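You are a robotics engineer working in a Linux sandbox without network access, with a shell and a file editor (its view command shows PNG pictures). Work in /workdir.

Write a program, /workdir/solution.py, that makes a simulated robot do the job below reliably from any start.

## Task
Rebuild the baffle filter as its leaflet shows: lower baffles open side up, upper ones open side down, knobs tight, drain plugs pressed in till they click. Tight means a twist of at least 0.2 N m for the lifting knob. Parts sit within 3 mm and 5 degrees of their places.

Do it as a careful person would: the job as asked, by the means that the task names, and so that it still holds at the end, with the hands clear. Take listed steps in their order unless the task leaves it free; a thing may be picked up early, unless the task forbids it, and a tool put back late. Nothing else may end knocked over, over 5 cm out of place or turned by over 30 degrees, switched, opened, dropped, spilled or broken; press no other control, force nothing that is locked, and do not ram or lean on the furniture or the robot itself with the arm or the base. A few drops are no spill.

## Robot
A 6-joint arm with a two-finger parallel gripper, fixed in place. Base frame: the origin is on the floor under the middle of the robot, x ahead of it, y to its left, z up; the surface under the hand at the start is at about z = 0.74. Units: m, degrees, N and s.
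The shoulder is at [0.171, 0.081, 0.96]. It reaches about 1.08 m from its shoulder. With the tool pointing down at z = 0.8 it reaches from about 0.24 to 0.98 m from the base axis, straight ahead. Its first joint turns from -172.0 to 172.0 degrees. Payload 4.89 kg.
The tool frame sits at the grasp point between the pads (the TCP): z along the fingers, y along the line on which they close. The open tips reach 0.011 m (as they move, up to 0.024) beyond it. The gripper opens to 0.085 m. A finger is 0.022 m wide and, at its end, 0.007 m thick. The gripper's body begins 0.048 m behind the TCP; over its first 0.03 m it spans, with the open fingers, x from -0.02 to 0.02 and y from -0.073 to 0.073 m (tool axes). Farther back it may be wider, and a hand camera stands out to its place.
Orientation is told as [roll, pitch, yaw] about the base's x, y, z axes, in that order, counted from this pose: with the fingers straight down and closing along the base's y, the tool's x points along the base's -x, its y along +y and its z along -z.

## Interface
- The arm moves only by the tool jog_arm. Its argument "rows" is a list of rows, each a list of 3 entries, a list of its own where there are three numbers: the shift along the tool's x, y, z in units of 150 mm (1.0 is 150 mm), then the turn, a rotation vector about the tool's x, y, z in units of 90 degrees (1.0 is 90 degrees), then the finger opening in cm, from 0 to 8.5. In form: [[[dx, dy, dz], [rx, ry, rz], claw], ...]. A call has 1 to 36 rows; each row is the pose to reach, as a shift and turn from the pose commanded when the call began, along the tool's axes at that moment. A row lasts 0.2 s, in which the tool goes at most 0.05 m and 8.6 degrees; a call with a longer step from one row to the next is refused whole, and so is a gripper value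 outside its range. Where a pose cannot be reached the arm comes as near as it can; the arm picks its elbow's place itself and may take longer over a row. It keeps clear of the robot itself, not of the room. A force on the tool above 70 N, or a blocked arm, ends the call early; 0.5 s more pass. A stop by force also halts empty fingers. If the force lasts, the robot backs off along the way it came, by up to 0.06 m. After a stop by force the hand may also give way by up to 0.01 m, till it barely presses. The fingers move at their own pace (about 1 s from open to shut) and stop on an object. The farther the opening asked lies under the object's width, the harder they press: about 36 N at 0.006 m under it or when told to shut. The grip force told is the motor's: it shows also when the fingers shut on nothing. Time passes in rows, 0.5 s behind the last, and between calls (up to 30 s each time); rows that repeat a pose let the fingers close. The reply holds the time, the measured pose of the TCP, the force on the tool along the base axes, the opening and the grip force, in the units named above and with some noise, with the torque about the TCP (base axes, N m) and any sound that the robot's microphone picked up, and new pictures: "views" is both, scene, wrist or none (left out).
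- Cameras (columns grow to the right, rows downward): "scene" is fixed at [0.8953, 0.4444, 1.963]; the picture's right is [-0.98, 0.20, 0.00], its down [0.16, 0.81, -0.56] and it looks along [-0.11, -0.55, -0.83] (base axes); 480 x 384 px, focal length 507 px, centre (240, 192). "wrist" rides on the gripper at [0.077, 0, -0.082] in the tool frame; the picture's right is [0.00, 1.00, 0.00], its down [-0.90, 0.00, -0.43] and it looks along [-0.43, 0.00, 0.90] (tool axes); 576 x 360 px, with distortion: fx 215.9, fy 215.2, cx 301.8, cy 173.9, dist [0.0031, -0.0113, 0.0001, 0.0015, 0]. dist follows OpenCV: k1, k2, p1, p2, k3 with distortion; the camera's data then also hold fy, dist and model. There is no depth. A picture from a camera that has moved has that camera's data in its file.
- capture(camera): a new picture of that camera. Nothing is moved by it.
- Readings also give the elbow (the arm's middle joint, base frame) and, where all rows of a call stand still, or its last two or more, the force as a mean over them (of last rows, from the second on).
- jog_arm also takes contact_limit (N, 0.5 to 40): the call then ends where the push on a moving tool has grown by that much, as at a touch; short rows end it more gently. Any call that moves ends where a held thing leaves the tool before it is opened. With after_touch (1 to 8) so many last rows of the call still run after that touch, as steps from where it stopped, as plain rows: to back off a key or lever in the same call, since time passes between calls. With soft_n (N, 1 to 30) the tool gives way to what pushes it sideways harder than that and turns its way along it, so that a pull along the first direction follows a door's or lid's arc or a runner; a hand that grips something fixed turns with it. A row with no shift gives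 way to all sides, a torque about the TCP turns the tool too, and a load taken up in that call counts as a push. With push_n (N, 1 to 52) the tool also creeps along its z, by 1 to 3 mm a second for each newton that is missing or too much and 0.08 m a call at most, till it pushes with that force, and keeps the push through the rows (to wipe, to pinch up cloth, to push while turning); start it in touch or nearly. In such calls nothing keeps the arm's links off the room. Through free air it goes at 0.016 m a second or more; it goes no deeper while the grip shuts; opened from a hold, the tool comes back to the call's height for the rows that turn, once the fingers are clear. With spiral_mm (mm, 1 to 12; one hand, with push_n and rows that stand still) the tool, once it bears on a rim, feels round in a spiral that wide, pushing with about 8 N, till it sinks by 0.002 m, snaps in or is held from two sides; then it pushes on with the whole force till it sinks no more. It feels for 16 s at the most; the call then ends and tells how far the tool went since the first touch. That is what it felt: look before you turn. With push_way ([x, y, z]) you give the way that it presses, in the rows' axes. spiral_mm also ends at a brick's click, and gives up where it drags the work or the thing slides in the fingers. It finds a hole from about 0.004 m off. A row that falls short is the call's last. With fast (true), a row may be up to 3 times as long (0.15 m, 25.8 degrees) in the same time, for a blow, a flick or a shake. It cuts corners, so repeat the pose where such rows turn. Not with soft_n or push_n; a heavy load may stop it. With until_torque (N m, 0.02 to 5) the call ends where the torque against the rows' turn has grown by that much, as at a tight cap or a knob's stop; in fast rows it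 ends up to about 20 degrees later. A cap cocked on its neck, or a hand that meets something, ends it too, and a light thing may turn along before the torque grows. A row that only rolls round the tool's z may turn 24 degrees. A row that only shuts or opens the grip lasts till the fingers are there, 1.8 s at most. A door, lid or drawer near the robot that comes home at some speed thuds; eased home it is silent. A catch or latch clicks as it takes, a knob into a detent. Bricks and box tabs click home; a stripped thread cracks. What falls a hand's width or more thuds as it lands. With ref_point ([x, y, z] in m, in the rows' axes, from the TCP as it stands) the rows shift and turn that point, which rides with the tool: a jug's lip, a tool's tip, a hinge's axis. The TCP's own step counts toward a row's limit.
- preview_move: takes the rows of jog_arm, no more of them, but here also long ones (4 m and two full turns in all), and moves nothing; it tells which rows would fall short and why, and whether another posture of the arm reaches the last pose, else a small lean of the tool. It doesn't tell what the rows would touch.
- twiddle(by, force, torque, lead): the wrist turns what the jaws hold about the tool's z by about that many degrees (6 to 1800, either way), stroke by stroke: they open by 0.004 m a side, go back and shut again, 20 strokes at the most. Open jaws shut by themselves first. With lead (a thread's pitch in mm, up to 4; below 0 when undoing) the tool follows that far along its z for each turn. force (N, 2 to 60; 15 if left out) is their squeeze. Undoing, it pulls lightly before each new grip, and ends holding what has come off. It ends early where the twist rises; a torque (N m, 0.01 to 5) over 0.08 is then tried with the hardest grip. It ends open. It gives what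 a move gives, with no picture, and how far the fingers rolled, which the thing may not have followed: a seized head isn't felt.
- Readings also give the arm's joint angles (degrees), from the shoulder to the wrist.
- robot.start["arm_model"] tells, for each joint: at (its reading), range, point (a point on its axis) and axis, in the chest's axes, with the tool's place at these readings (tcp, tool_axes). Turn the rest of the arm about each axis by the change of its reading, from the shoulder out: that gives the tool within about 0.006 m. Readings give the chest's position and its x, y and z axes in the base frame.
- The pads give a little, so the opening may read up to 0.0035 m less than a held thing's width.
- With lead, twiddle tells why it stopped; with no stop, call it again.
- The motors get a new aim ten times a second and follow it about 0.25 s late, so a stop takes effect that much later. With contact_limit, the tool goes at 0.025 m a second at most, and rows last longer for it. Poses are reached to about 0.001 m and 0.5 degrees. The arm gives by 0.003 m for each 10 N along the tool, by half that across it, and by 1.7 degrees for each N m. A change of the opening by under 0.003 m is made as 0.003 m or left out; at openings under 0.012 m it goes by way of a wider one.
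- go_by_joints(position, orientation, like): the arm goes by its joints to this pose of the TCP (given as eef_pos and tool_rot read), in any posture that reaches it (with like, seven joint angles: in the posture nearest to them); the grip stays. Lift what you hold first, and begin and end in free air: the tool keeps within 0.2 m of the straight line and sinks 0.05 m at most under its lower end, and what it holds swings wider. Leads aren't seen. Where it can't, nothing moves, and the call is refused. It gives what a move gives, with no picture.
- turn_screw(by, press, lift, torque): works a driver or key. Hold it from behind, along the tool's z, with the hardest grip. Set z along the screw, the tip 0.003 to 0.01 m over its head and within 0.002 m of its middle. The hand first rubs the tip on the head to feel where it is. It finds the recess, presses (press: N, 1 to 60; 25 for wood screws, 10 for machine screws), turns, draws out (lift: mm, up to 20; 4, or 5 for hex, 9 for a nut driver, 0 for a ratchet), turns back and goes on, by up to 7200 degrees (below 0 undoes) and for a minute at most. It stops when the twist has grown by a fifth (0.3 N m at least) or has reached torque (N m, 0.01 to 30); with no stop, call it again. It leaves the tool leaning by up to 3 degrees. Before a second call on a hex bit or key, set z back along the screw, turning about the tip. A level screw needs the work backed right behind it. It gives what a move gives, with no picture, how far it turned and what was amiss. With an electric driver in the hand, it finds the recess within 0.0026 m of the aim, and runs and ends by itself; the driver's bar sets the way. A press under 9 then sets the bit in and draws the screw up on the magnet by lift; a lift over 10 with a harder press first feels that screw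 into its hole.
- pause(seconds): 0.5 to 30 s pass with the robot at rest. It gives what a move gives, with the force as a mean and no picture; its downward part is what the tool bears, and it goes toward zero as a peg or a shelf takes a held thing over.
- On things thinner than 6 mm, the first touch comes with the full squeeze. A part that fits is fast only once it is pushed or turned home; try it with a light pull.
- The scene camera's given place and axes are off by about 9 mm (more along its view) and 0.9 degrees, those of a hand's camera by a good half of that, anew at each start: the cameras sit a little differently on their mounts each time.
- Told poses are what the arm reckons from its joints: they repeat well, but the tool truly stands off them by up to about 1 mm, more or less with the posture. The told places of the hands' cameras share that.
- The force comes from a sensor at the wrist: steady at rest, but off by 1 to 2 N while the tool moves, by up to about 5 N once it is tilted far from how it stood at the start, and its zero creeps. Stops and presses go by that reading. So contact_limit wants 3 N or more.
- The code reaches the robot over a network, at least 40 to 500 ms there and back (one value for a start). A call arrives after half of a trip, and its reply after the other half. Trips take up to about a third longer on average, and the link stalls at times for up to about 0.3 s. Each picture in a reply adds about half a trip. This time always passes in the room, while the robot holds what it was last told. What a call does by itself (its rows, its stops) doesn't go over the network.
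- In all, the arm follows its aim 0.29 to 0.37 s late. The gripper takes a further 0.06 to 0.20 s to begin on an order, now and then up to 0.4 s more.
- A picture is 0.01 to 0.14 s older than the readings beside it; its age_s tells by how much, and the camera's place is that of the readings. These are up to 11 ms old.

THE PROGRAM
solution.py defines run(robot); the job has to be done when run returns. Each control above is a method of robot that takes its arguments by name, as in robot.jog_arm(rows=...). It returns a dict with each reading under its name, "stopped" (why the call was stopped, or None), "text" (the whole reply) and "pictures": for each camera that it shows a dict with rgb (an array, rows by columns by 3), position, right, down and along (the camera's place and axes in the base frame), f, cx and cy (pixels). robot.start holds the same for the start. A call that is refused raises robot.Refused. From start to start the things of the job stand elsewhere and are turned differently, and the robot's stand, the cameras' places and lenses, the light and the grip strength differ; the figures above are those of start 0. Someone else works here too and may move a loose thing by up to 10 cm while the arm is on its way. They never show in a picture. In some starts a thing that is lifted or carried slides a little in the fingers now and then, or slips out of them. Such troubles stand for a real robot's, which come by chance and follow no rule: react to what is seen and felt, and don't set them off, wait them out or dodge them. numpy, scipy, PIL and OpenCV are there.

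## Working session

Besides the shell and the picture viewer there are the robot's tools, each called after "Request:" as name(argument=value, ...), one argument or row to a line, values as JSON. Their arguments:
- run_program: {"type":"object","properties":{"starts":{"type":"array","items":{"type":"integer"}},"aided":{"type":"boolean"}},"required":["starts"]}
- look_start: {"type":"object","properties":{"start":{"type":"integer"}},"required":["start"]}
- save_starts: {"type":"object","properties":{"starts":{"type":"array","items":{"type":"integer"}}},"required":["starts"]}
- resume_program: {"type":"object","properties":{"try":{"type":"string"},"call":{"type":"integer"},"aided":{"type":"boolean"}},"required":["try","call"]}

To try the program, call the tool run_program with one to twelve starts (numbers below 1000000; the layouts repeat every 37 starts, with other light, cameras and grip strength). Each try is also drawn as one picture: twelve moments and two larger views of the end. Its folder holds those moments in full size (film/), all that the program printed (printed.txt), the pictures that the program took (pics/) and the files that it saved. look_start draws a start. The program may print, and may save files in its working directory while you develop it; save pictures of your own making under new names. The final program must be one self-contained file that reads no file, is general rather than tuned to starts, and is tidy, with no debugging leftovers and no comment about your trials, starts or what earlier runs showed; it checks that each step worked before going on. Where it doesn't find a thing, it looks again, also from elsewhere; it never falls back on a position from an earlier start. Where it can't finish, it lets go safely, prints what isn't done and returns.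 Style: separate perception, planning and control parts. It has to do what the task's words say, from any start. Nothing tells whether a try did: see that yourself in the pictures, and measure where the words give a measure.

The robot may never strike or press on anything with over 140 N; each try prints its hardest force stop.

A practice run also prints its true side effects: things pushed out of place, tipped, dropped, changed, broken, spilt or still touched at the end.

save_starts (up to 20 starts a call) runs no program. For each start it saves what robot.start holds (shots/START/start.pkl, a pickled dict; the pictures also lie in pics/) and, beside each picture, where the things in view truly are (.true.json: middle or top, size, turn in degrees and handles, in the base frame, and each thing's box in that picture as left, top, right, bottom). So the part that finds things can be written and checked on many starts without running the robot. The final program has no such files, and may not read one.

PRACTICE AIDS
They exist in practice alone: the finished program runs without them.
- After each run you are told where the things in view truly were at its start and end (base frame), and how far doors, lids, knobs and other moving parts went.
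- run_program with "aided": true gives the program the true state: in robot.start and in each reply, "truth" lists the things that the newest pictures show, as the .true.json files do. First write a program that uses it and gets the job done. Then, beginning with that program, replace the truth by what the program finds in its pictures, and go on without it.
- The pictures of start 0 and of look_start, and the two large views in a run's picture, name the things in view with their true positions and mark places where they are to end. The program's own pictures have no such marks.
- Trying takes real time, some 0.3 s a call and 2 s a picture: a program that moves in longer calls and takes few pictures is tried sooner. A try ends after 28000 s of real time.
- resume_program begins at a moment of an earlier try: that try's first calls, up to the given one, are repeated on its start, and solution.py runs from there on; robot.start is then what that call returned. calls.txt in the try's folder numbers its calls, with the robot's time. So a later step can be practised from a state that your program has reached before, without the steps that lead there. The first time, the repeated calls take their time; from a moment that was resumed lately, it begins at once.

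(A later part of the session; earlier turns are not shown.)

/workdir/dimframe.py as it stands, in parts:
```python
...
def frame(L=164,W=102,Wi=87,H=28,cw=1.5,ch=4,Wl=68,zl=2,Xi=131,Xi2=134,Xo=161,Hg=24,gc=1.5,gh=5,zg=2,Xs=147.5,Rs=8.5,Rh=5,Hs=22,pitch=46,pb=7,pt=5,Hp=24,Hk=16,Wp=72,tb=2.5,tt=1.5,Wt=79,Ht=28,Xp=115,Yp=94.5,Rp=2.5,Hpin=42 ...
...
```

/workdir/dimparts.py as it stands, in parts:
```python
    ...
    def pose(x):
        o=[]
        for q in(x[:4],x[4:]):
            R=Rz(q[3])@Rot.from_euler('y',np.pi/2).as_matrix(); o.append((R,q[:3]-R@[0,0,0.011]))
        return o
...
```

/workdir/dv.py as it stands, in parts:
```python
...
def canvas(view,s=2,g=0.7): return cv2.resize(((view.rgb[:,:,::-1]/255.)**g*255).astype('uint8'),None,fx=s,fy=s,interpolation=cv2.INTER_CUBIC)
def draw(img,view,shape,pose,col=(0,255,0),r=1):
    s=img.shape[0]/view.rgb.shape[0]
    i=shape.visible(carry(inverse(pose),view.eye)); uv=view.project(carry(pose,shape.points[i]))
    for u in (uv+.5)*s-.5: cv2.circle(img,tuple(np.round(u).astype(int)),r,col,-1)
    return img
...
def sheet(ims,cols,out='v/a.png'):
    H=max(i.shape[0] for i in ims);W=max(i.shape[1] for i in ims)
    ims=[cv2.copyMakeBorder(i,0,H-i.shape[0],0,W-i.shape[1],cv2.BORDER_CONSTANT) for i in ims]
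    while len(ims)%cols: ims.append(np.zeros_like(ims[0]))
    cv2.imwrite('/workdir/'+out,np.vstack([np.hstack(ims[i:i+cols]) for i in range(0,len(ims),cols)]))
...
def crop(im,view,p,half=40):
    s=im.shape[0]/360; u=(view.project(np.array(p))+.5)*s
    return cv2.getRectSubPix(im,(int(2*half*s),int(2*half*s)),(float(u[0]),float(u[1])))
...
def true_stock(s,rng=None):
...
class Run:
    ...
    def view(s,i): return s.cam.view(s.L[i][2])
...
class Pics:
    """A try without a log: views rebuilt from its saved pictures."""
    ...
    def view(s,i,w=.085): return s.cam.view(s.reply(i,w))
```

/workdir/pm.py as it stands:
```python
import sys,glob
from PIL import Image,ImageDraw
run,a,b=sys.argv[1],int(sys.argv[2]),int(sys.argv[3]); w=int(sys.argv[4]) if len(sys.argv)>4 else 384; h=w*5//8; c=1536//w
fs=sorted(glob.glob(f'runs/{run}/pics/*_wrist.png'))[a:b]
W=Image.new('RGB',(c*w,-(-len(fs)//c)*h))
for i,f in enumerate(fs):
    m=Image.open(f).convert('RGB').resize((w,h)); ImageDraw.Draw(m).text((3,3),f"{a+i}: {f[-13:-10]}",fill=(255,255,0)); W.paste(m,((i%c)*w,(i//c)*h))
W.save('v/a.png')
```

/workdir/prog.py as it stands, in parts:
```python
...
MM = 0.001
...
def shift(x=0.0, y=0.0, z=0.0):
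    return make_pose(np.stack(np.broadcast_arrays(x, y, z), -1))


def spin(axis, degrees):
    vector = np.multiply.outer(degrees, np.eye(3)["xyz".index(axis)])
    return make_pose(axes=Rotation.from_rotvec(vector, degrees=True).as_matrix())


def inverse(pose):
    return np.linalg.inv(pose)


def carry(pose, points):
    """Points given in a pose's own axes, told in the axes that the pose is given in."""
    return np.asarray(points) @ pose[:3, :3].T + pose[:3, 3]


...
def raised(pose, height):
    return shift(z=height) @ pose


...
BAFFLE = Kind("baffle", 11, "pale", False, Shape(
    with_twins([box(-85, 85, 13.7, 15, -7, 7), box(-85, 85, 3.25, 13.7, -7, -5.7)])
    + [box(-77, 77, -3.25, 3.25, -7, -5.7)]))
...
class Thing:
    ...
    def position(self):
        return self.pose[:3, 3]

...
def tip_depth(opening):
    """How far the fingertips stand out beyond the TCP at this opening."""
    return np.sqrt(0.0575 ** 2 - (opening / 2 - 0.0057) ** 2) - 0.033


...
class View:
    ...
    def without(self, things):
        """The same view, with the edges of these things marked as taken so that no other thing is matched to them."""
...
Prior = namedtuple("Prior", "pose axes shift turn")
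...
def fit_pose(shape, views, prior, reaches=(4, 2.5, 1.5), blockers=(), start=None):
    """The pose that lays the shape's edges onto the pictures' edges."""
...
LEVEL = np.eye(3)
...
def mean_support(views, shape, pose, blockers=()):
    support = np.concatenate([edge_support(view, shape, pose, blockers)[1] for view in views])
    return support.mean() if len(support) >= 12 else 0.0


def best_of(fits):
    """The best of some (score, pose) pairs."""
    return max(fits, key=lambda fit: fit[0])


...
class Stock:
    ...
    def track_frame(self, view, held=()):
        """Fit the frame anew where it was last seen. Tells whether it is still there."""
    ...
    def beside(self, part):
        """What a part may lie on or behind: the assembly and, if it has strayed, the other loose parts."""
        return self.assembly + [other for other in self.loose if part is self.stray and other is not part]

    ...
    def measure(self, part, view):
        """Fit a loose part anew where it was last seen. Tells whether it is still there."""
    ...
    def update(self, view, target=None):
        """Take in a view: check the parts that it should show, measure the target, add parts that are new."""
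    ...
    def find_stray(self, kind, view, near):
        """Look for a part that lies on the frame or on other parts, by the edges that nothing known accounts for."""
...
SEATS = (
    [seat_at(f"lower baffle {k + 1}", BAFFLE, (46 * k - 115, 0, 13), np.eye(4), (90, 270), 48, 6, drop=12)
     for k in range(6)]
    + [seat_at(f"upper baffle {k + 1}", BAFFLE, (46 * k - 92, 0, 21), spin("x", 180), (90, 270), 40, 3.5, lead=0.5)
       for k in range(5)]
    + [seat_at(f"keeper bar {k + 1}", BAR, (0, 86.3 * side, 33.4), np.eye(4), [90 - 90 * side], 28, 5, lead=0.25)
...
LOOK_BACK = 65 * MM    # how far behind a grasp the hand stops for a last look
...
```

View /workdir/v/a.png

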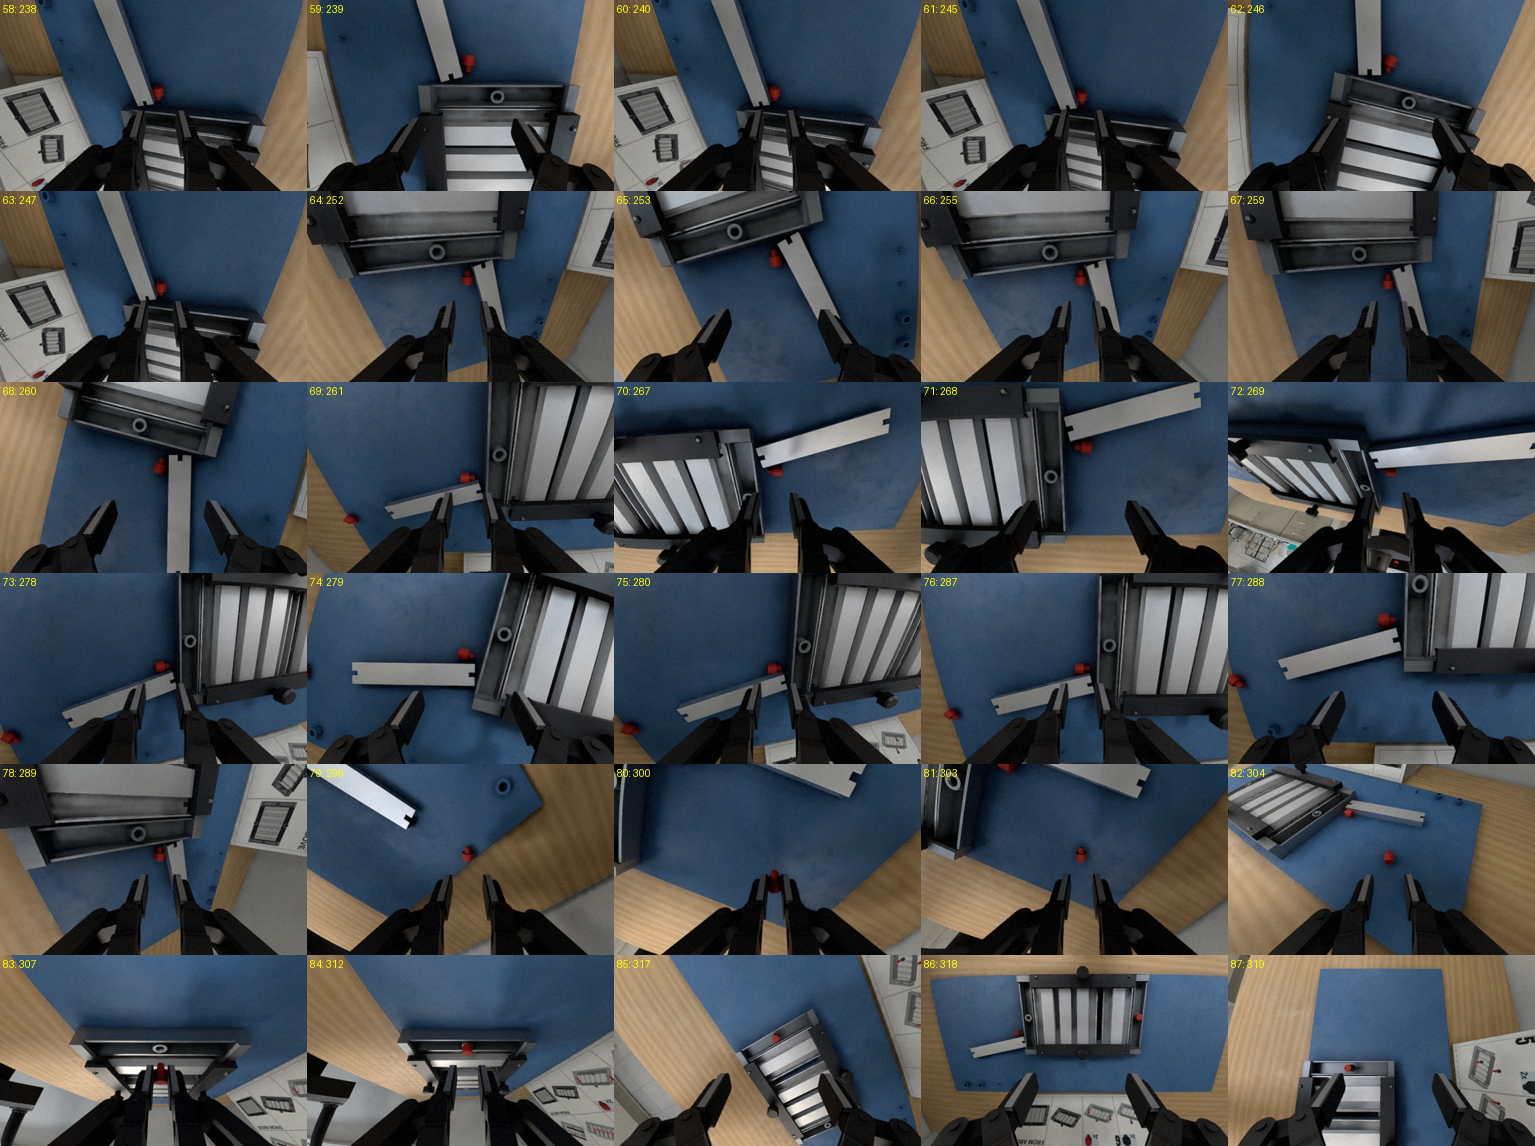

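```bash
cd /workdir && python3 pm.py 043_start309 230 245 307; cp v/a.png v/b.png; python3 pm.py 043_start319 26 51 307
```

```text
(no output)
```

View /workdir/v/b.png

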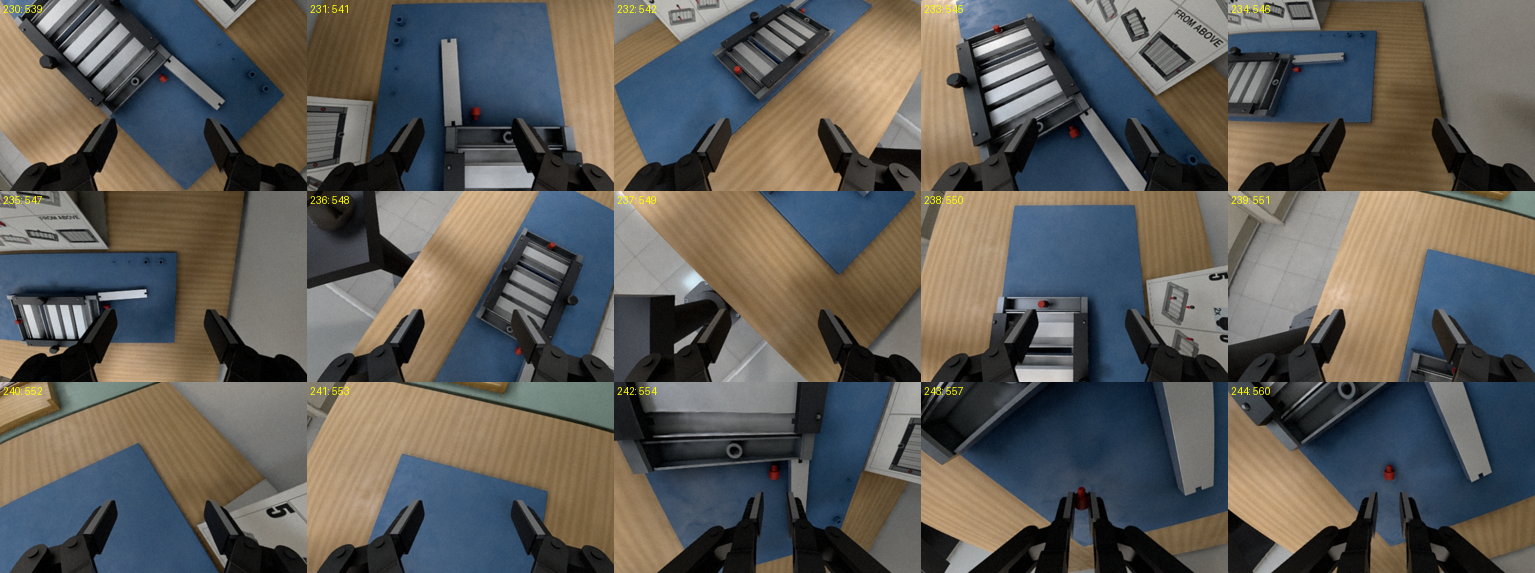

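View /workdir/v/a.png

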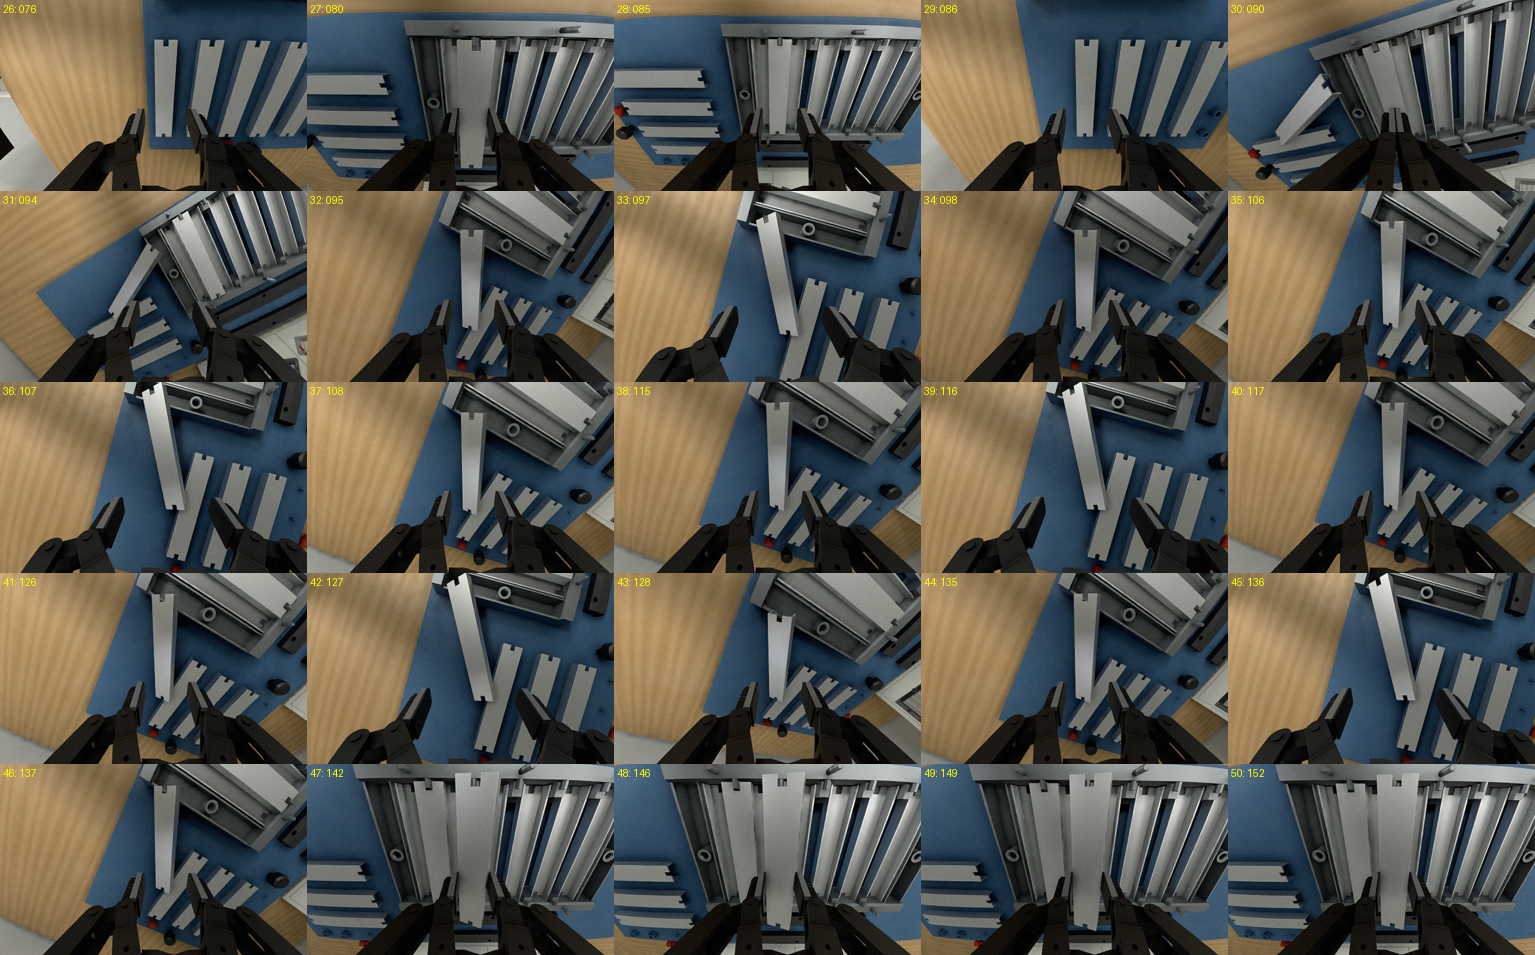

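```bash
cd /workdir && export OMP_NUM_THREADS=1 OPENBLAS_NUM_THREADS=1; cat > t29.py <<'E'
from dv import *
P=Pics('043_start319'); st=true_stock(319); fr=P.frame
if (fr@SEATS[0].poses[0])[1,3]>.25: fr=fr@spin('z',180)
st.frame.pose=fr; st.filled=list(SEATS[:7]); st.loose=[p for p in st.loose if p.kind is not BAFFLE or (p.pose[2,2]<0 and p.position[0]>.63)]
W={31:.085,32:.046,33:.085,34:.046,35:.046,36:.085,37:.046,38:.046,39:.085,40:.046,41:.046,42:.085,43:.046,44:.046,45:.085,46:.046}
V={i:P.view(i,w) for i,w in W.items()}
t=V[34].hand.pose@shift(z=LOOK_BACK); st.find_stray(BAFFLE,V[33],t[:3,3]); p=st.stray; known=st.beside(p)
def show(tag,pose): print(tag,(pose[:3,3]*1000).round(1),'pitch',np.degrees(np.arcsin(pose[2,0])).round(1),'roll',np.degrees(np.arcsin(pose[2,1])).round(1))
show('stray',p.pose); ims=[]
for grp,g in (((31,32,33,34),34),((35,36,37),37),((38,39,40),40),((41,42,43),43),((44,45,46),46)):
    for i in grp: st.measure(p,V[i]) 
    show(f'prog{grp}',p.pose); vs=[V[i].without(known) for i in grp]
    fits=[fit_pose(BAFFLE.shape,vs,Prior(p.pose,LEVEL,(20,20,20),(20,20,20)),(4,3,2,1.5,1.5),known,raised(p.pose,dz*MM)@spin('x',r)) for dz in(-6,-3,0,3,6) for r in (-20,-10,0,10,20)]
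    s,f=best_of([(mean_support(vs,BAFFLE.shape,f,known),f) for f in fits]); show(f'   free s{s:.2f} (prog {mean_support(vs,BAFFLE.shape,p.pose,known):.2f})',f)
    rel=inverse(f)@V[g].hand.pose@shift(z=LOOK_BACK); print('   tips in baffle',(carry(rel,(0,0,tip_depth(.03)))*1000).round(1),'roll',np.degrees(np.arcsin(rel[2,1])).round(0),'pitch',np.degrees(np.arcsin(rel[2,0])).round(0))
    ims.append(crop(draw(canvas(V[grp[-2]],3),V[grp[-2]],BAFFLE.shape,f),V[grp[-2]],f[:3,3],120)[::2,::2]); p.views=()
sheet(ims,3)
E
python3 t29.py
```

```text
stray [597.7  16.2 775. ] pitch 3.0 roll 1.3
prog(31, 32, 33, 34) [599.   15.3 775.2] pitch 7.9 roll 29.6
   free s0.90 (prog 0.90) [599.   15.3 775.2] pitch 7.9 roll 29.6
   tips in baffle [ 8.5 -5.   5.5] roll 25.0 pitch 1.0
prog(35, 36, 37) [597.6  14.6 774.4] pitch 7.7 roll 29.2
   free s0.90 (prog 0.88) [597.6  14.5 775.2] pitch 7.9 roll 29.7
   tips in baffle [-1.  -2.8 -0.5] roll 30.0 pitch 4.0
prog(38, 39, 40) [596.7  13.9 774.4] pitch 7.7 roll 29.2
   free s0.89 (prog 0.87) [596.7  13.8 775.1] pitch 8.0 roll 29.8
   tips in baffle [-11.   -2.1  -1.6] roll 32.0 pitch 4.0
prog(41, 42, 43) [595.9  13.8 774.4] pitch 7.7 roll 29.2
   free s0.88 (prog 0.86) [595.9  13.8 775. ] pitch 7.8 roll 29.9
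   tips in baffle [ 7.1 -2.4  0.3] roll 26.0 pitch 14.0
prog(44, 45, 46) [595.1  13.1 774.4] pitch 7.7 roll 29.2
   free s0.91 (prog 0.89) [595.1  13.1 774.9] pitch 7.6 roll 29.8
   tips in baffle [-10.1  -2.1  -1.8] roll 31.0 pitch 3.0
```

```bash
cd /workdir && export OMP_NUM_THREADS=1 OPENBLAS_NUM_THREADS=1; cat > t30.py <<'E'
from dv import *
def show(tag,pose): print(tag,(pose[:3,3]*1000).round(1),'pitch',np.degrees(np.arcsin(pose[2,0])).round(1),'roll',np.degrees(np.arcsin(pose[2,1])).round(1))
def case(run,n,filled,keep,first,groups,W,near):
  P=Pics(run); V={i:P.view(i,W.get(i,.046)) for i in [first]+[i for g in groups for i in g]}
  for stray in (0,1):
    st=true_stock(n); fr=P.frame
    if (fr@SEATS[0].poses[0])[1,3]>fr[1,3]: fr=fr@spin('z',180)
    st.frame.pose=fr; st.filled=list(SEATS[:filled]); st.loose=[p for p in st.loose if p.kind is not BAFFLE or keep(p)]
    old=list(st.loose); st.track_frame(V[first]); st.update(V[first]); new=[p for p in st.loose if p not in old and p.kind is BAFFLE]
    print(run,'stray',stray,'by update',len(new))
    if not new: st.find_stray(BAFFLE,V[first],np.array(near)); new=[st.stray]
    p=new[0]
    if stray: st.stray=p
    show('first',p.pose)
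    for grp in groups:
        for i in grp: st.measure(p,V[i])
        known=st.beside(p); vs=[V[i].without(known) for i in grp]
        show(f'prog{grp} s{mean_support(vs,BAFFLE.shape,p.pose,known):.2f}',p.pose)
        fits=[fit_pose(BAFFLE.shape,vs,Prior(p.pose,LEVEL,(20,20,20),(20,20,20)),(4,3,2,1.5,1.5),known,raised(p.pose,dz*MM)@spin('x',r)) for dz in(0,) for r in (-30,-15,0,15,30)]
        s,f=best_of([(mean_support(vs,BAFFLE.shape,f,known),f) for f in fits]); show(f'        free s{s:.2f}',f); p.views=()
case('043_start319',319,7,lambda p:p.pose[2,2]<0 and p.position[0]>.63,31,[(32,33),(35,36),(38,39)],{i:.085 for i in (31,33,36,39)},(.6,0,.77))
case('033_start306',306,4,lambda p:p.pose[2,2]<0 or p.position[0]>.85,23,[(24,),(25,26),(28,29),(32,33)],{i:.085 for i in (23,26,29,33)},(.62,.115,.77))
E
python3 t30.py
```

```text
043_start319 stray 0 by update 1
first [599.   15.4 772.4] pitch 7.6 roll 14.6
prog(32, 33) s0.67 [597.8  15.5 768.7] pitch 7.9 roll 4.5
        free s0.90 [599.1  15.4 774.8] pitch 7.8 roll 29.6
prog(35, 36) s0.45 [596.5  14.2 774.5] pitch 3.7 roll 4.8
        free s0.90 [597.6  14.5 775.3] pitch 7.9 roll 29.6
prog(38, 39) s0.47 [596.1  13.4 774.8] pitch 3.9 roll 4.6
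        free s0.89 [596.7  13.8 775.1] pitch 8.0 roll 29.7
043_start319 stray 1 by update 1
first [599.   15.4 772.4] pitch 7.6 roll 14.6
prog(32, 33) s0.90 [599.   15.4 775.2] pitch 7.9 roll 29.6
        free s0.91 [599.1  15.4 775.1] pitch 8.0 roll 29.7
prog(35, 36) s0.86 [597.6  14.6 774.4] pitch 7.7 roll 29.2
        free s0.89 [597.6  14.5 775.3] pitch 7.9 roll 29.6
prog(38, 39) s0.87 [596.7  14.  774.4] pitch 7.7 roll 29.2
        free s0.89 [596.8  13.8 775.1] pitch 8.0 roll 29.7
033_start306 stray 0 by update 1
first [631.5 117.4 784.6] pitch -0.8 roll 1.3
prog(24,) s0.49 [625.  116.3 784.4] pitch 1.7 roll 8.1
        free s0.60 [625.1 115.1 780.3] pitch 2.0 roll 37.4
prog(25, 26) s0.51 [620.6 116.3 785.6] pitch 2.3 roll 7.2
        free s0.56 [620.3 115.5 784.3] pitch 0.9 roll 40.5
prog(28, 29) s0.46 [622.3 115.5 783.9] pitch -2.8 roll 11.6
        free s0.60 [621.5 115.6 777.7] pitch -4.1 roll 40.1
prog(32, 33) s0.38 [636.7 116.7 784.3] pitch 0.6 roll 1.9
        free s0.50 [635.  117.2 776.5] pitch 2.7 roll -30.5
033_start306 stray 1 by update 1
first [631.5 117.4 784.6] pitch -0.8 roll 1.3
prog(24,) s0.50 [620.  116.9 785.1] pitch 1.9 roll 5.8
        free s0.69 [619.9 114.9 781.5] pitch 3.5 roll 37.0
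prog(25, 26) s0.53 [620.6 116.2 784.5] pitch 3.1 roll 8.3
        free s0.62 [620.2 115.6 778.8] pitch 4.5 roll 37.8
prog(28, 29) s0.45 [622.3 115.6 784.2] pitch -2.8 roll 11.2
        free s0.60 [621.5 115.6 777.8] pitch -4.1 roll 40.1
prog(32, 33) s0.57 [621.1 115.8 773.5] pitch 0.3 roll 33.9
        free s0.62 [620.8 116.  771.8] pitch 0.1 roll 36.8
```

```bash
cd /workdir; ls; md5sum solution.py final_v2.py; wc -l src/*
```

```text
build.sh
corr5.npy
dimframe.py
dimparts.py
dv.py
e.py
ed.py
explore_base.py
final_v1.py
final_v2.py
fitlib.py
framefit.pkl
framefit2.pkl
geo.py
hooks
mask5.npy
mkresume.py
mont.py
pics
pm.py
prog.py
replay.py
runs
sh.py
shots
solution.py
src
start0
stats.py
t.py
t10.py
t11.py
t12.py
t13.py
t14.py
t15.py
t16.py
t17.py
t18.py
t19.py
t2.py
t20.py
t21.py
t22.py
t23.py
t24.py
t25.py
t26.py
t27.py
t28.py
t29.py
t3.py
t30.py
t4.py
t5.py
t6.py
t7.py
t8.py
t9.py
tidy.py
tp.py
tq.py
v
62235558d5734a35ba17ad6d4e09c038  solution.py
62235558d5734a35ba17ad6d4e09c038  final_v2.py
   305 src/a_geometry.py
   322 src/b_view.py
   105 src/c_bench.py
   426 src/d_parts.py
   234 src/g_space.py
   263 src/h_moves.py
   133 src/m_control.py
   484 src/t_job.py
  2272 total
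```

```bash
cd /workdir; cat src/d_parts*
```

```text
def settled(ground, shape, pose):
    """The pose lowered and tipped on the ground till its middle sinks no further."""
    for limit in (0.3, 0.2, 0.05):
        arms = shape.points @ pose[:3, :3].T
        arms = arms[arms[:, 2] < np.percentile(arms[:, 2], 60)]
        gaps = arms[:, 2] + pose[2, 3] - ground.height_under(arms + pose[:3, 3])
        lifts = np.c_[np.ones(len(arms)), arms[:, 1], -arms[:, 0]]
        rise, *tip = linprog([1, 0, 0], -lifts, gaps, bounds=[(None, None), (-limit, limit), (-limit, limit)]).x
        pose = nudged(pose, np.array([0, 0, rise, *tip, 0]))
        if np.abs(tip).max() < 0.01:
            break
    return pose


def ways_to_lie(kind, yaw):
    """The orientations in which a part can rest on a level top."""
    if kind.round:
        lying = [spin("z", turn) @ spin("y", tilt) for turn in range(0, 360, 24) for tilt in (90, 72, 108)]
        return [np.eye(4), spin("x", 180), *lying]
    if kind is BAR:
        return [spin("z", yaw), spin("z", yaw + 180)]
    return [spin("z", yaw) @ spin("x", roll) for roll in (0, 180, 90, -90)]


def distinct(poses):
    kept = []
    for pose in poses:
        if all(abs(pose[2, 3] - other[2, 3]) > 1.5 * MM or distance(pose, other) > 10 * MM or turn_between(pose, other) > 4
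               for other in kept):
            kept.append(pose)
    return kept


def balances(ground, shape, pose):
    """Whether a long part touches the ground about its middle, so that it may lie level over a step."""
    points = carry(pose, shape.points[np.abs(shape.points[:, 0]) < 25 * MM])
    return abs((points[:, 2] - ground.height_under(points)).min()) < 2 * MM


# How well a picture bears a part out: a score, the share of its edges found and the share of its colour.
Likeness = namedtuple("Likeness", "score edges colour")


def in_sight(view, part):
    """The share of a part that lies inside the picture and clear of the hand."""
    return view.shows(view.project(carry(part.pose, part.shape.points))).mean()


def sharpness(view, part):
    """Pixels for each millimetre of level ground at the part."""
    ray = view.eye - part.position
    return view.focal[0] * MM * ray[2] / dot(ray, ray)


def hollowness(view, baffle):
    """From -1 for a baffle whose top is shaded evenly from side to side, as its back is, to 1 for a trough."""
    x, y = np.meshgrid(np.linspace(-0.07, 0.07, 36), np.linspace(-0.01, 0.01, 21), indexing="ij")
    top = np.sign(baffle.pose[2, 2]) * baffle.shape.size[2] / 2
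    pixels = view.project(carry(baffle.pose, np.dstack([x, y, np.full_like(x, top)])))
    pixels = pixels[view.shows(pixels.reshape(-1, 2)).reshape(x.shape).all(1)]
    light = view.sample(view.rgb.astype(np.float32), pixels).mean(2) if len(pixels) else np.zeros((0, 1))
    light = light[np.median(light, axis=1) < 235]
    if len(light) < 8:
        return 0.0
    profile = np.median(np.log(light + 6), axis=0)
    unevenness = np.std(profile - np.polyval(np.polyfit(y[0], profile, 1), y[0]))
    return np.clip(np.log2(unevenness / 0.009 + 1e-6), -1, 1)


def coloured_area(view, part):
    """Where a picture should have the part's own colour; the sides of long parts mirror the ground."""
    if part.kind.round:
        return view.silhouette([part])
    corners = carry(part.pose, box(-0.5, 0.5, -0.5, 0.5, -0.5, 0.5) * part.shape.size)
    upward = part.pose[:3, 1 + np.abs(part.pose[2, 1:3]).argmax()]
    return view.cover([corners[(corners - part.position) @ upward * upward[2] > 0]]) & view.silhouette([part])


def spread_out(view, points):
    """Weights by which points that fall on one spot of the picture count only once."""
    _, cell, crowd = np.unique(np.floor(view.project(points) / 2) @ (1, 4096), return_inverse=True, return_counts=True)
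    return 1 / crowd[cell]


def likeness(view, part, blockers=(), backdrop=False):
    """`backdrop` masks known things; the right colour there says nothing for the part, though a wrong one speaks against it."""
    points, support = edge_support(view, part.shape, part.pose, blockers)
    inside = coloured_area(view, part) & (view.clear > 0)
    if len(points) < 8 or not inside.any():
        return Likeness(0, 0, 0)
    colour = getattr(view, part.kind.colour)[inside]
    telling = np.minimum(colour - 0.5, (inside & np.logical_not(backdrop))[inside])
    score = (support - 0.35) @ spread_out(view, carry(part.pose, points)) + 0.15 * telling.sum()
    if part.kind is BAFFLE:
        upward = part.pose[2, 2]
        score += 25 * hollowness(view, part) * np.sign(upward) if abs(upward) > 0.5 else -25
    return Likeness(score, support.mean(), colour.mean())


def plausible(like):
    return like.edges > 0.45 and like.colour > 0.55 or like.edges > 0.37 and like.colour > 0.85


def on_table(bench, part):
    """Whether a part lies clear of the table's free edges, where the floor behind may pass for one."""
    x, y, _ = carry(inverse(bench), part.position)
    return x > TABLE_FRONT + 0.04 and y < TABLE_LEFT - 0.04


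def glares(view, part):
    """Whether a part that should look dark may be mirroring a lamp: it is grey all over, if not dark."""
    inside = coloured_area(view, part) & (view.clear > 0)
    return part.kind in MAY_GLARE and np.maximum(view.grey, view.dull)[inside].mean() > 0.7


def resting_prior(kind, pose, uneven):
    if kind.round:
        axis = pose[:3, 2]
        at_rest = axis * (UP if abs(axis[2]) > 0.7 else 1 - UP)
        if uneven or angle_between(axis, at_rest) > 11:
            return Prior(pose, LEVEL, (10, 10, 0.6), (5, 5, 30))
        return Prior(make_pose(pose[:3, 3], aligning(axis, at_rest) @ pose[:3, :3]), LEVEL, (10, 10, 0.6), (0.8, 0.8, 30))
    if uneven:
        return Prior(pose, pose[:3, :3], (20, 20, 0.5), (1, 0.4, 10))
    return Prior(pose, LEVEL, (20, 20, 0.1), (0.05, 0.05, 10))


def identify(kind, views, spot, ground, blockers, earlier=()):
    """The part, resting as it best fits the views, that the first of them shows at a spot or in an earlier pose."""
    view, shape = views[0], kind.shape
    ray = spot[:3, 3] - view.eye
    heights = ground.height_under(carry(spot, shape.points * ((2, 2, 1) if kind.round else (1.1, 1.5, 1))))
    low, high = heights.min(), min(heights.max(), ground.bench[2, 3] + 0.045)
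    uneven = high - low > 2 * MM
    backdrops = [kind is not PLUG and each.silhouette(blockers) for each in views]

    def on_level(way, level):
        heights = shape.points @ way[2, :3]
        shown = 0 if kind.round else heights.max()
        along = (level - heights.min() + shown - view.eye[2]) / ray[2]
        return make_pose(view.eye + ray * along - UP * shown, way[:3, :3])

    def slid(pose):
        return slide(view, shape, pose, 5 * MM, MM, (0,) if kind.round else (-2, 0, 2))

    def best(poses, count):
        def score(pose):
            part = Thing(shape, pose, kind)
            return sum(likeness(each, part, blockers, backdrop).score for each, backdrop in zip(views, backdrops))
        return sorted(poses, key=score)[-count:]

    def slid_along(pose):
        return slid(best([pose @ shift(x * MM) for x in range(-64, 65, 8)], 1)[0])

    guesses = best([slid(on_level(way, (low + high) / 2)) for way in ways_to_lie(kind, heading(spot))], 5)
    if not kind.round:
        guesses.append(slid_along(guesses[-1]))
    if uneven:
        nudges = [shift(x * 3 * MM, y * 3 * MM) for x, y in ((1, 0), (-1, 0), (0, 1), (0, -1))]
        levels = [shift(*ray * (level - (low + high) / 2) / ray[2])
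                  for level in np.linspace(low, high, 2 + int((high - low) / 0.015))]
        tipped = [settled(ground, shape, nudge @ level @ guess) for guess, level, nudge in product(guesses, levels, nudges)]
        balanced = [] if kind.round else [pose for pose in levels[-1] @ np.array(guesses) if balances(ground, shape, pose)]
        guesses = best([slid(pose) for pose in distinct(tipped + balanced)], 8)

    def fitted(pose):
        return fit_pose(shape, views, resting_prior(kind, pose, uneven), (3, 2, 1.5), blockers)

    fits = best(map(fitted, [*guesses, *earlier]), 1)
    if uneven and not kind.round:
        fits = best([*fits, fitted(slid_along(fits[0]))], 1)
    if kind is BAFFLE:
        fits += [fitted(start) for pose in (fits[0], fits[0] @ spin("x", 180)) for start in (pose, slid(pose))]
    pose = best(fits, 1)[0]
    if kind.round:
        pose = fitted(pose)
    elif uneven and shape.apart(pose, resting := settled(ground, shape, pose)) < 2.5 * MM:
        pose = fit_pose(shape, views, resting_prior(kind, resting, False), (2, 1.5), blockers)
    return Thing(shape, pose, kind, tuple(views))


def spots_of(kind, view, bench, explained):
    """Level poses at which the picture has a patch of the part's colour and size, the best first."""
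    height, cell = (9 * MM, 2 * MM) if kind.round else (12 * MM, 3 * MM)
    top = TopView(view, bench @ shift(*TABLE_MIDDLE, height), TABLE_SIZE / 2 - 8 * MM, cell)
    open_ground = top.seen & (top.draw(explained) < 0.5) & (np.linalg.norm(top.points - view.eye, axis=2) < 0.55)
    evidence = (top.draw(getattr(view, kind.colour)) - 0.3) * open_ground
    size = kind.shape.size[:2]
    if kind.round:
        scores, yaws = top.search(evidence, [(size * 0.8, 1), (size * 1.5, 0), (size * 2.2, -0.8)], [0])
    else:
        scores, yaws = top.search(evidence, [(size, 1), (size + 0.02, -0.5)], range(0, 180, 4))
    return top.best_poses(scores, yaws, size * 0.8, kind.count + 2, 0.45)


def strays_of(kind, view, bench, near):
    """Level poses near a point at which the picture has the part's outline, or a plug's colour, on any ground."""
    middle = carry(inverse(bench), near)
    strength = np.sqrt(view.slopes[..., 0] + view.slopes[..., 2])
    image = view.red - 0.3 if kind is PLUG else (strength / (strength + 4) - 0.3) * (1 - view.taken)
    size, spots = kind.shape.size[:2], []
    layers, turns = [(size - 7 * MM, -0.5), (size + 4 * MM, 1), (size + 14 * MM, -0.3)], range(0, 180, 2)
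    if kind.round:
        layers, turns = [(size * 1.1, 1), (size * 1.8, -0.5)], [0]
    for height in (16 * MM, 38 * MM):
        top = TopView(view, bench @ shift(*middle[:2], height), (0.26, 0.26), 1.5 * MM)
        scores, yaws = top.search(top.draw(image) * top.seen, layers, turns)
        spots += top.best_poses(scores, yaws, size * 0.3, 3, 0.03)
    return spots


def shows_through(view, part, things):
    """How well the view bears out the edges of other things that the part would hide if it were there (0 to 1)."""
    inside = cv2.erode(view.silhouette([part]).astype(np.float32), np.ones((3, 3), np.uint8))
    hidden = [np.zeros(6)]
    for thing in things:
        points, support = edge_support(view, thing.shape, thing.pose, [other for other in things if other is not thing])
        if len(points):
            points = carry(thing.pose, points)
            hidden.append(support[part.hides(points, view.eye) & (view.sample(inside, view.project(points)[None])[0] > 0.5)])
    return np.concatenate(hidden).mean()


def stretches(kind, points):
    """Edge samples in groups: those at either end of a long part, and the rest."""
    ends = np.sign(points[:, 0]) * (np.abs(points[:, 0]) > kind.shape.size[0] / 2 - 9 * MM) * (not kind.round)
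    return [ends == side for side in ((0,) if kind.round else (-1, 0, 1))]


def held_support(view, kind, pose):
    """How well a view bears out a part in the jaws: its edges, each end as much as the middle, and its colour."""
    points, support = edge_support(view, kind.shape, pose)
    groups = [group * spread_out(view, carry(pose, points)) for group in stretches(kind, points)]
    colour = getattr(view, kind.colour)[view.silhouette([Thing(kind.shape, pose)]) & (view.clear > 0)]
    edges = np.mean([(support @ group + 2) / (group.sum() + 5) for group in groups])
    return edges * (0.5 + colour.sum() / (2 * colour.size + 1))


def measure_held(view, kind, held):
    """The pose of the part in the jaws, in the tool's axes, when it was last at `held`; and its edge support.

    The pads let it slide and pivot only in their own plane. One picture does not tell how far away a small
    part is, so that is left as it was.
    """
    tool, shape = view.hand.pose, kind.shape
    pads = tool @ shift(z=0.02)
    if kind.round:
        x, _, z = held[:3, 3] - carry(inverse(tool), view.eye)
        pads = tool @ shift(*held[:3, 3]) @ spin("y", np.degrees(np.arctan2(x, z)))

    def best(pose, xs=(0,), zs=(0,), pitches=(0,)):
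        x, z, pitch = np.array(list(product(xs, zs, pitches))).T
        poses = pads @ shift(x * MM, 0, z * MM) @ spin("y", pitch) @ inverse(pads) @ pose
        return poses[edge_scores(view, shape, pose, poses, groups=partial(stretches, kind)).argmax()]

    def fitted(start, doubt):
        prior = Prior(start, pads[:3, :3], (1, 0.3, 0.05 if kind.round else 0.5), (0.5, 1.5, 0.3))
        pose = fit_pose(shape, [view], prior, (2.5, 1.5, 1.5))
        return held_support(view, kind, pose) - doubt, pose

    if kind.round:
        fits = [fitted(tool @ held, 0)]
        fits += [fitted(best(tool @ held, np.arange(-9, 9.1, 0.5), pitches=[pitch]), 0.04 + abs(pitch) / 250)
                 for pitch in range(-25, 26, 5)]
    else:
        fits = [fitted(tool @ held @ spin("x", roll), abs(roll) / 400) for roll in range(-10, 11, 5)]
        start = best_of(fits)[1]
        fits += [fitted(best(start, range(-10, 11), range(-2, 10), np.arange(-1.5, 2) + pitch), 0.03 + abs(pitch) / 300)
                 for pitch in range(-12, 13, 4)]
        for middle in range(-90, 91, 20) if best_of(fits)[0] < 0.5 else ():
            far = pads @ shift(middle * MM) @ inverse(pads) @ fits[2][1]
            fits.append(fitted(best(far, range(-10, 11), pitches=range(-6, 7)), 0.1))
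    pose = best_of(fits)[1]
    return nudged(held, step_between(held, inverse(tool) @ pose) * (1, 0, 1, 0, 1, 0)), held_support(view, kind, pose)


class Stock:
    """What is known of the bench: the frame, the seats that are filled and the parts that lie loose."""

    def __init__(self, bench, frame):
        self.bench, self.frame = bench, Thing(FRAME, frame)
        self.loose, self.filled, self.stray = [], [], None

    @property
    def assembly(self):
        """The frame and the parts that are in it."""
        return [self.frame] + [Thing(seat.kind.shape, self.frame.pose @ seat.poses[0]) for seat in self.filled]

    def terrain(self, without=None):
        others = [part for part in self.loose if part is not without]
        return Terrain(self.bench, [Thing(HOLDERS, self.bench), *self.assembly, *others])

    def holds(self, seat):
        return any(seat is other for other in self.filled)

    def count(self, kind):
        return sum(each.kind is kind for each in self.loose + self.filled)

    def doubt(self, kind):
        """A part of this kind is missed: have those known measured anew, and forget kinds of which too many are known."""
        self.loose = [part for part in self.loose if self.count(part.kind) <= part.kind.count]
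        for part in self.loose:
            if part.kind is kind:
                part.views = ()

    def suited(self, seat):
        """The loose parts that can fill a seat; a baffle has to lie the right way up for it."""
        upward = seat.poses[0, 2, 2]
        return [part for part in self.loose if part.kind is seat.kind and (part.kind.round or part.pose[2, 2] * upward > 0.5)]

    def track_frame(self, view, held=()):
        """Fit the frame anew where it was last seen. Tells whether it is still there."""
        blockers = [*self.assembly[1:], *held]
        fits = []
        for start in (self.frame.pose, slide(view, FRAME, self.frame.pose, 6 * MM, 1.5 * MM, (-1, 0, 1), blockers)):
            prior = Prior(self.frame.pose, LEVEL, (2, 2, 0.2), (0.05, 0.05, 0.5))
            pose = fit_pose(FRAME, [view], prior, (3, 2, 1.5), blockers, start)
            fits.append((mean_support([view], FRAME, pose, blockers) - 0.03 * len(fits), pose))
        support, pose = best_of(fits)
        if support > 0.4:
            self.frame.pose = shift(pose[0, 3], pose[1, 3], self.frame.pose[2, 3]) @ spin("z", heading(pose))
        return support > 0.4

    def refind_frame(self, view, held=()):
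        """Look for the frame, with what is in it, all over the mat. Tells whether it was found."""
        into_frame = inverse(self.frame.pose)
        whole = Shape([carry(into_frame @ thing.pose, corners) / MM for thing in self.assembly
                       for corners in thing.shape.corners], spacing=2.5)
        pose = find_frame(view, self.bench, whole, self.frame.pose, held)
        if pose is not None:
            self.frame.pose = pose
        return pose is not None

    def shows_seated(self, views, seat, height=0):
        """Whether the views show a part in this seat, or standing this much above it."""
        kind, blockers = seat.kind, [thing for thing, other in zip(self.assembly, [None, *self.filled]) if other is not seat]
        place = raised(self.frame.pose @ seat.poses[0], height)
        pose = fit_pose(kind.shape, views, Prior(place, LEVEL, (0.7, 0.7, 2), (2, 2, 1)), (4, 3, 2, 1.5), blockers)
        part = Thing(kind.shape, pose, kind)
        like, hidden = likeness(views[0], part, blockers), shows_through(views[0].without([part]), part, blockers)
        coloured = like.colour > 0.5 or kind in MAY_GLARE
        in_place = kind.shape.apart(pose, place) < max(4.5 * MM, seat.play)
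        return coloured and in_place and like.edges > max(0.47, hidden + seat.lead)

    def shows_filled(self, views, seat):
        """Whether the views show a part in this seat, fast or not yet."""
        return any(self.shows_seated(views, seat, height) for height in sorted({seat.rest, 0}, reverse=True))

    def may_be_caught(self, part):
        """Whether a part has strayed or lies against one of the mat's holders."""
        gaps = carry(part.pose, part.shape.points)[:, None] - carry(self.bench, HOLDERS.points[::5])
        return part is self.stray or np.linalg.norm(gaps, axis=2).min() < 8 * MM

    def beside(self, part):
        """What a part may lie on or behind: the assembly and, if it has strayed, the other loose parts."""
        return self.assembly + [other for other in self.loose if part is self.stray and other is not part]

    def well_measured(self, part):
        """A part needs two views from different sides, unless it is long and lies flat on even ground."""
        heights = Terrain(self.bench, self.beside(part)).height_under(carry(part.pose, part.shape.points))
        flat = not part.kind.round and np.ptp(heights) < 2 * MM and abs(part.pose[2, 2]) > np.cos(np.radians(1.5))
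        sights = np.array([view.eye for view in part.views] or [UP]) - part.position
        return flat or angle_between(sights, sights[0]).max() > 15

    def measure(self, part, view):
        """Fit a loose part anew where it was last seen. Tells whether it is still there."""
        top, blockers = 0 if part.kind.round else part.shape.size[2] / 2, self.beside(part)
        spot, ground = make_pose(part.position + UP * top) @ spin("z", heading(part.pose)), Terrain(self.bench, blockers)
        view = view.without(blockers) if part is self.stray else view
        fits = [identify(part.kind, views, spot, ground, blockers, [part.pose]) for views in ([view], [view, *part.views[:3]])]
        alone, joint = (likeness(view, fit, blockers) for fit in fits)
        fit, like = (fits[1], joint) if joint.edges > alone.edges - 0.15 else (fits[0], alone)
        there = plausible(like) or like.edges > 0.55 and glares(view, fit)
        if there:
            part.pose, part.views = fit.pose, fit.views
        return there or likeness(view, part, blockers).edges > 0.8

    def drop_doubles(self, view, target):
        """Of loose parts that take up the same room, keep the target or else the one that the view bears out best."""
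        def doubled(part):
            others = [other for other in self.loose if other.kind is part.kind and other is not part]
            return any(distance(other.pose, part.pose) < 0.75 * part.shape.size.min() for other in others)

        for part in sorted(filter(doubled, self.loose), key=lambda part: (part is target, likeness(view, part).edges)):
            if doubled(part):
                self.loose.remove(part)

    def update(self, view, target=None):
        """Take in a view: check the parts that it should show, measure the target, add parts that are new."""
        blockers = self.assembly
        for part in list(self.loose):
            sharper = sharpness(view, part) / max((sharpness(earlier, part) for earlier in part.views), default=0.1)
            due = in_sight(view, part) > 0.8 and sharper > 0.6 and (
                sharper > 1.15 or not plausible(likeness(view, part, blockers)))
            if (due or part is target) and not self.measure(part, view):
                self.loose.remove(part)
        explained = view.silhouette([Thing(LEAFLET, self.bench), *blockers, *self.loose], 1)
        ground = Terrain(self.bench, blockers)
        for rivals in ((BAR, BAFFLE), (KNOB,), (PLUG,)):
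            parts = [identify(kind, [view], spot, ground, blockers)
                     for kind in rivals for spot in spots_of(kind, view, self.bench, explained)]
            likes = {part: likeness(view, part, blockers) for part in parts if on_table(self.bench, part)}
            for part in sorted(likes, key=lambda part: -likes[part].score * likes[part].edges):
                outline = view.silhouette([part], 1)
                if plausible(likes[part]) and explained[outline].mean() < 0.45:
                    explained = explained | outline
                    if in_sight(view, part) > (0.9 if part.kind.round else 0.65) and sharpness(view, part) > 0.35:
                        self.loose.append(part)
        self.drop_doubles(view, target)

    def find_stray(self, kind, view, near):
        """Look for a part that lies on the frame or on other parts, by the edges that nothing known accounts for."""
        known = self.assembly + self.loose
        ground, rest = Terrain(self.bench, known), view.without([*known, Thing(MAT, self.bench)])
        rest.taken[view.silhouette([Thing(LEAFLET, self.bench)], 1)] = 1
        parts = [identify(kind, [rest], spot, ground, known) for spot in strays_of(kind, rest, self.bench, near)]
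        likes = {part: likeness(rest, part, known) for part in parts
                 if in_sight(view, part) > 0.65 and on_table(self.bench, part)}
        parts = [part for part, like in likes.items() if like.edges > 0.45 and like.colour > 0.5
                 and all(distance(part.pose, thing.pose) > 5 * MM for thing in known[1:])
                 and shows_through(view, part, known) < 0.35]
        if parts:
            self.stray = max(parts, key=lambda part: likes[part].score)
            self.loose.append(self.stray)
```

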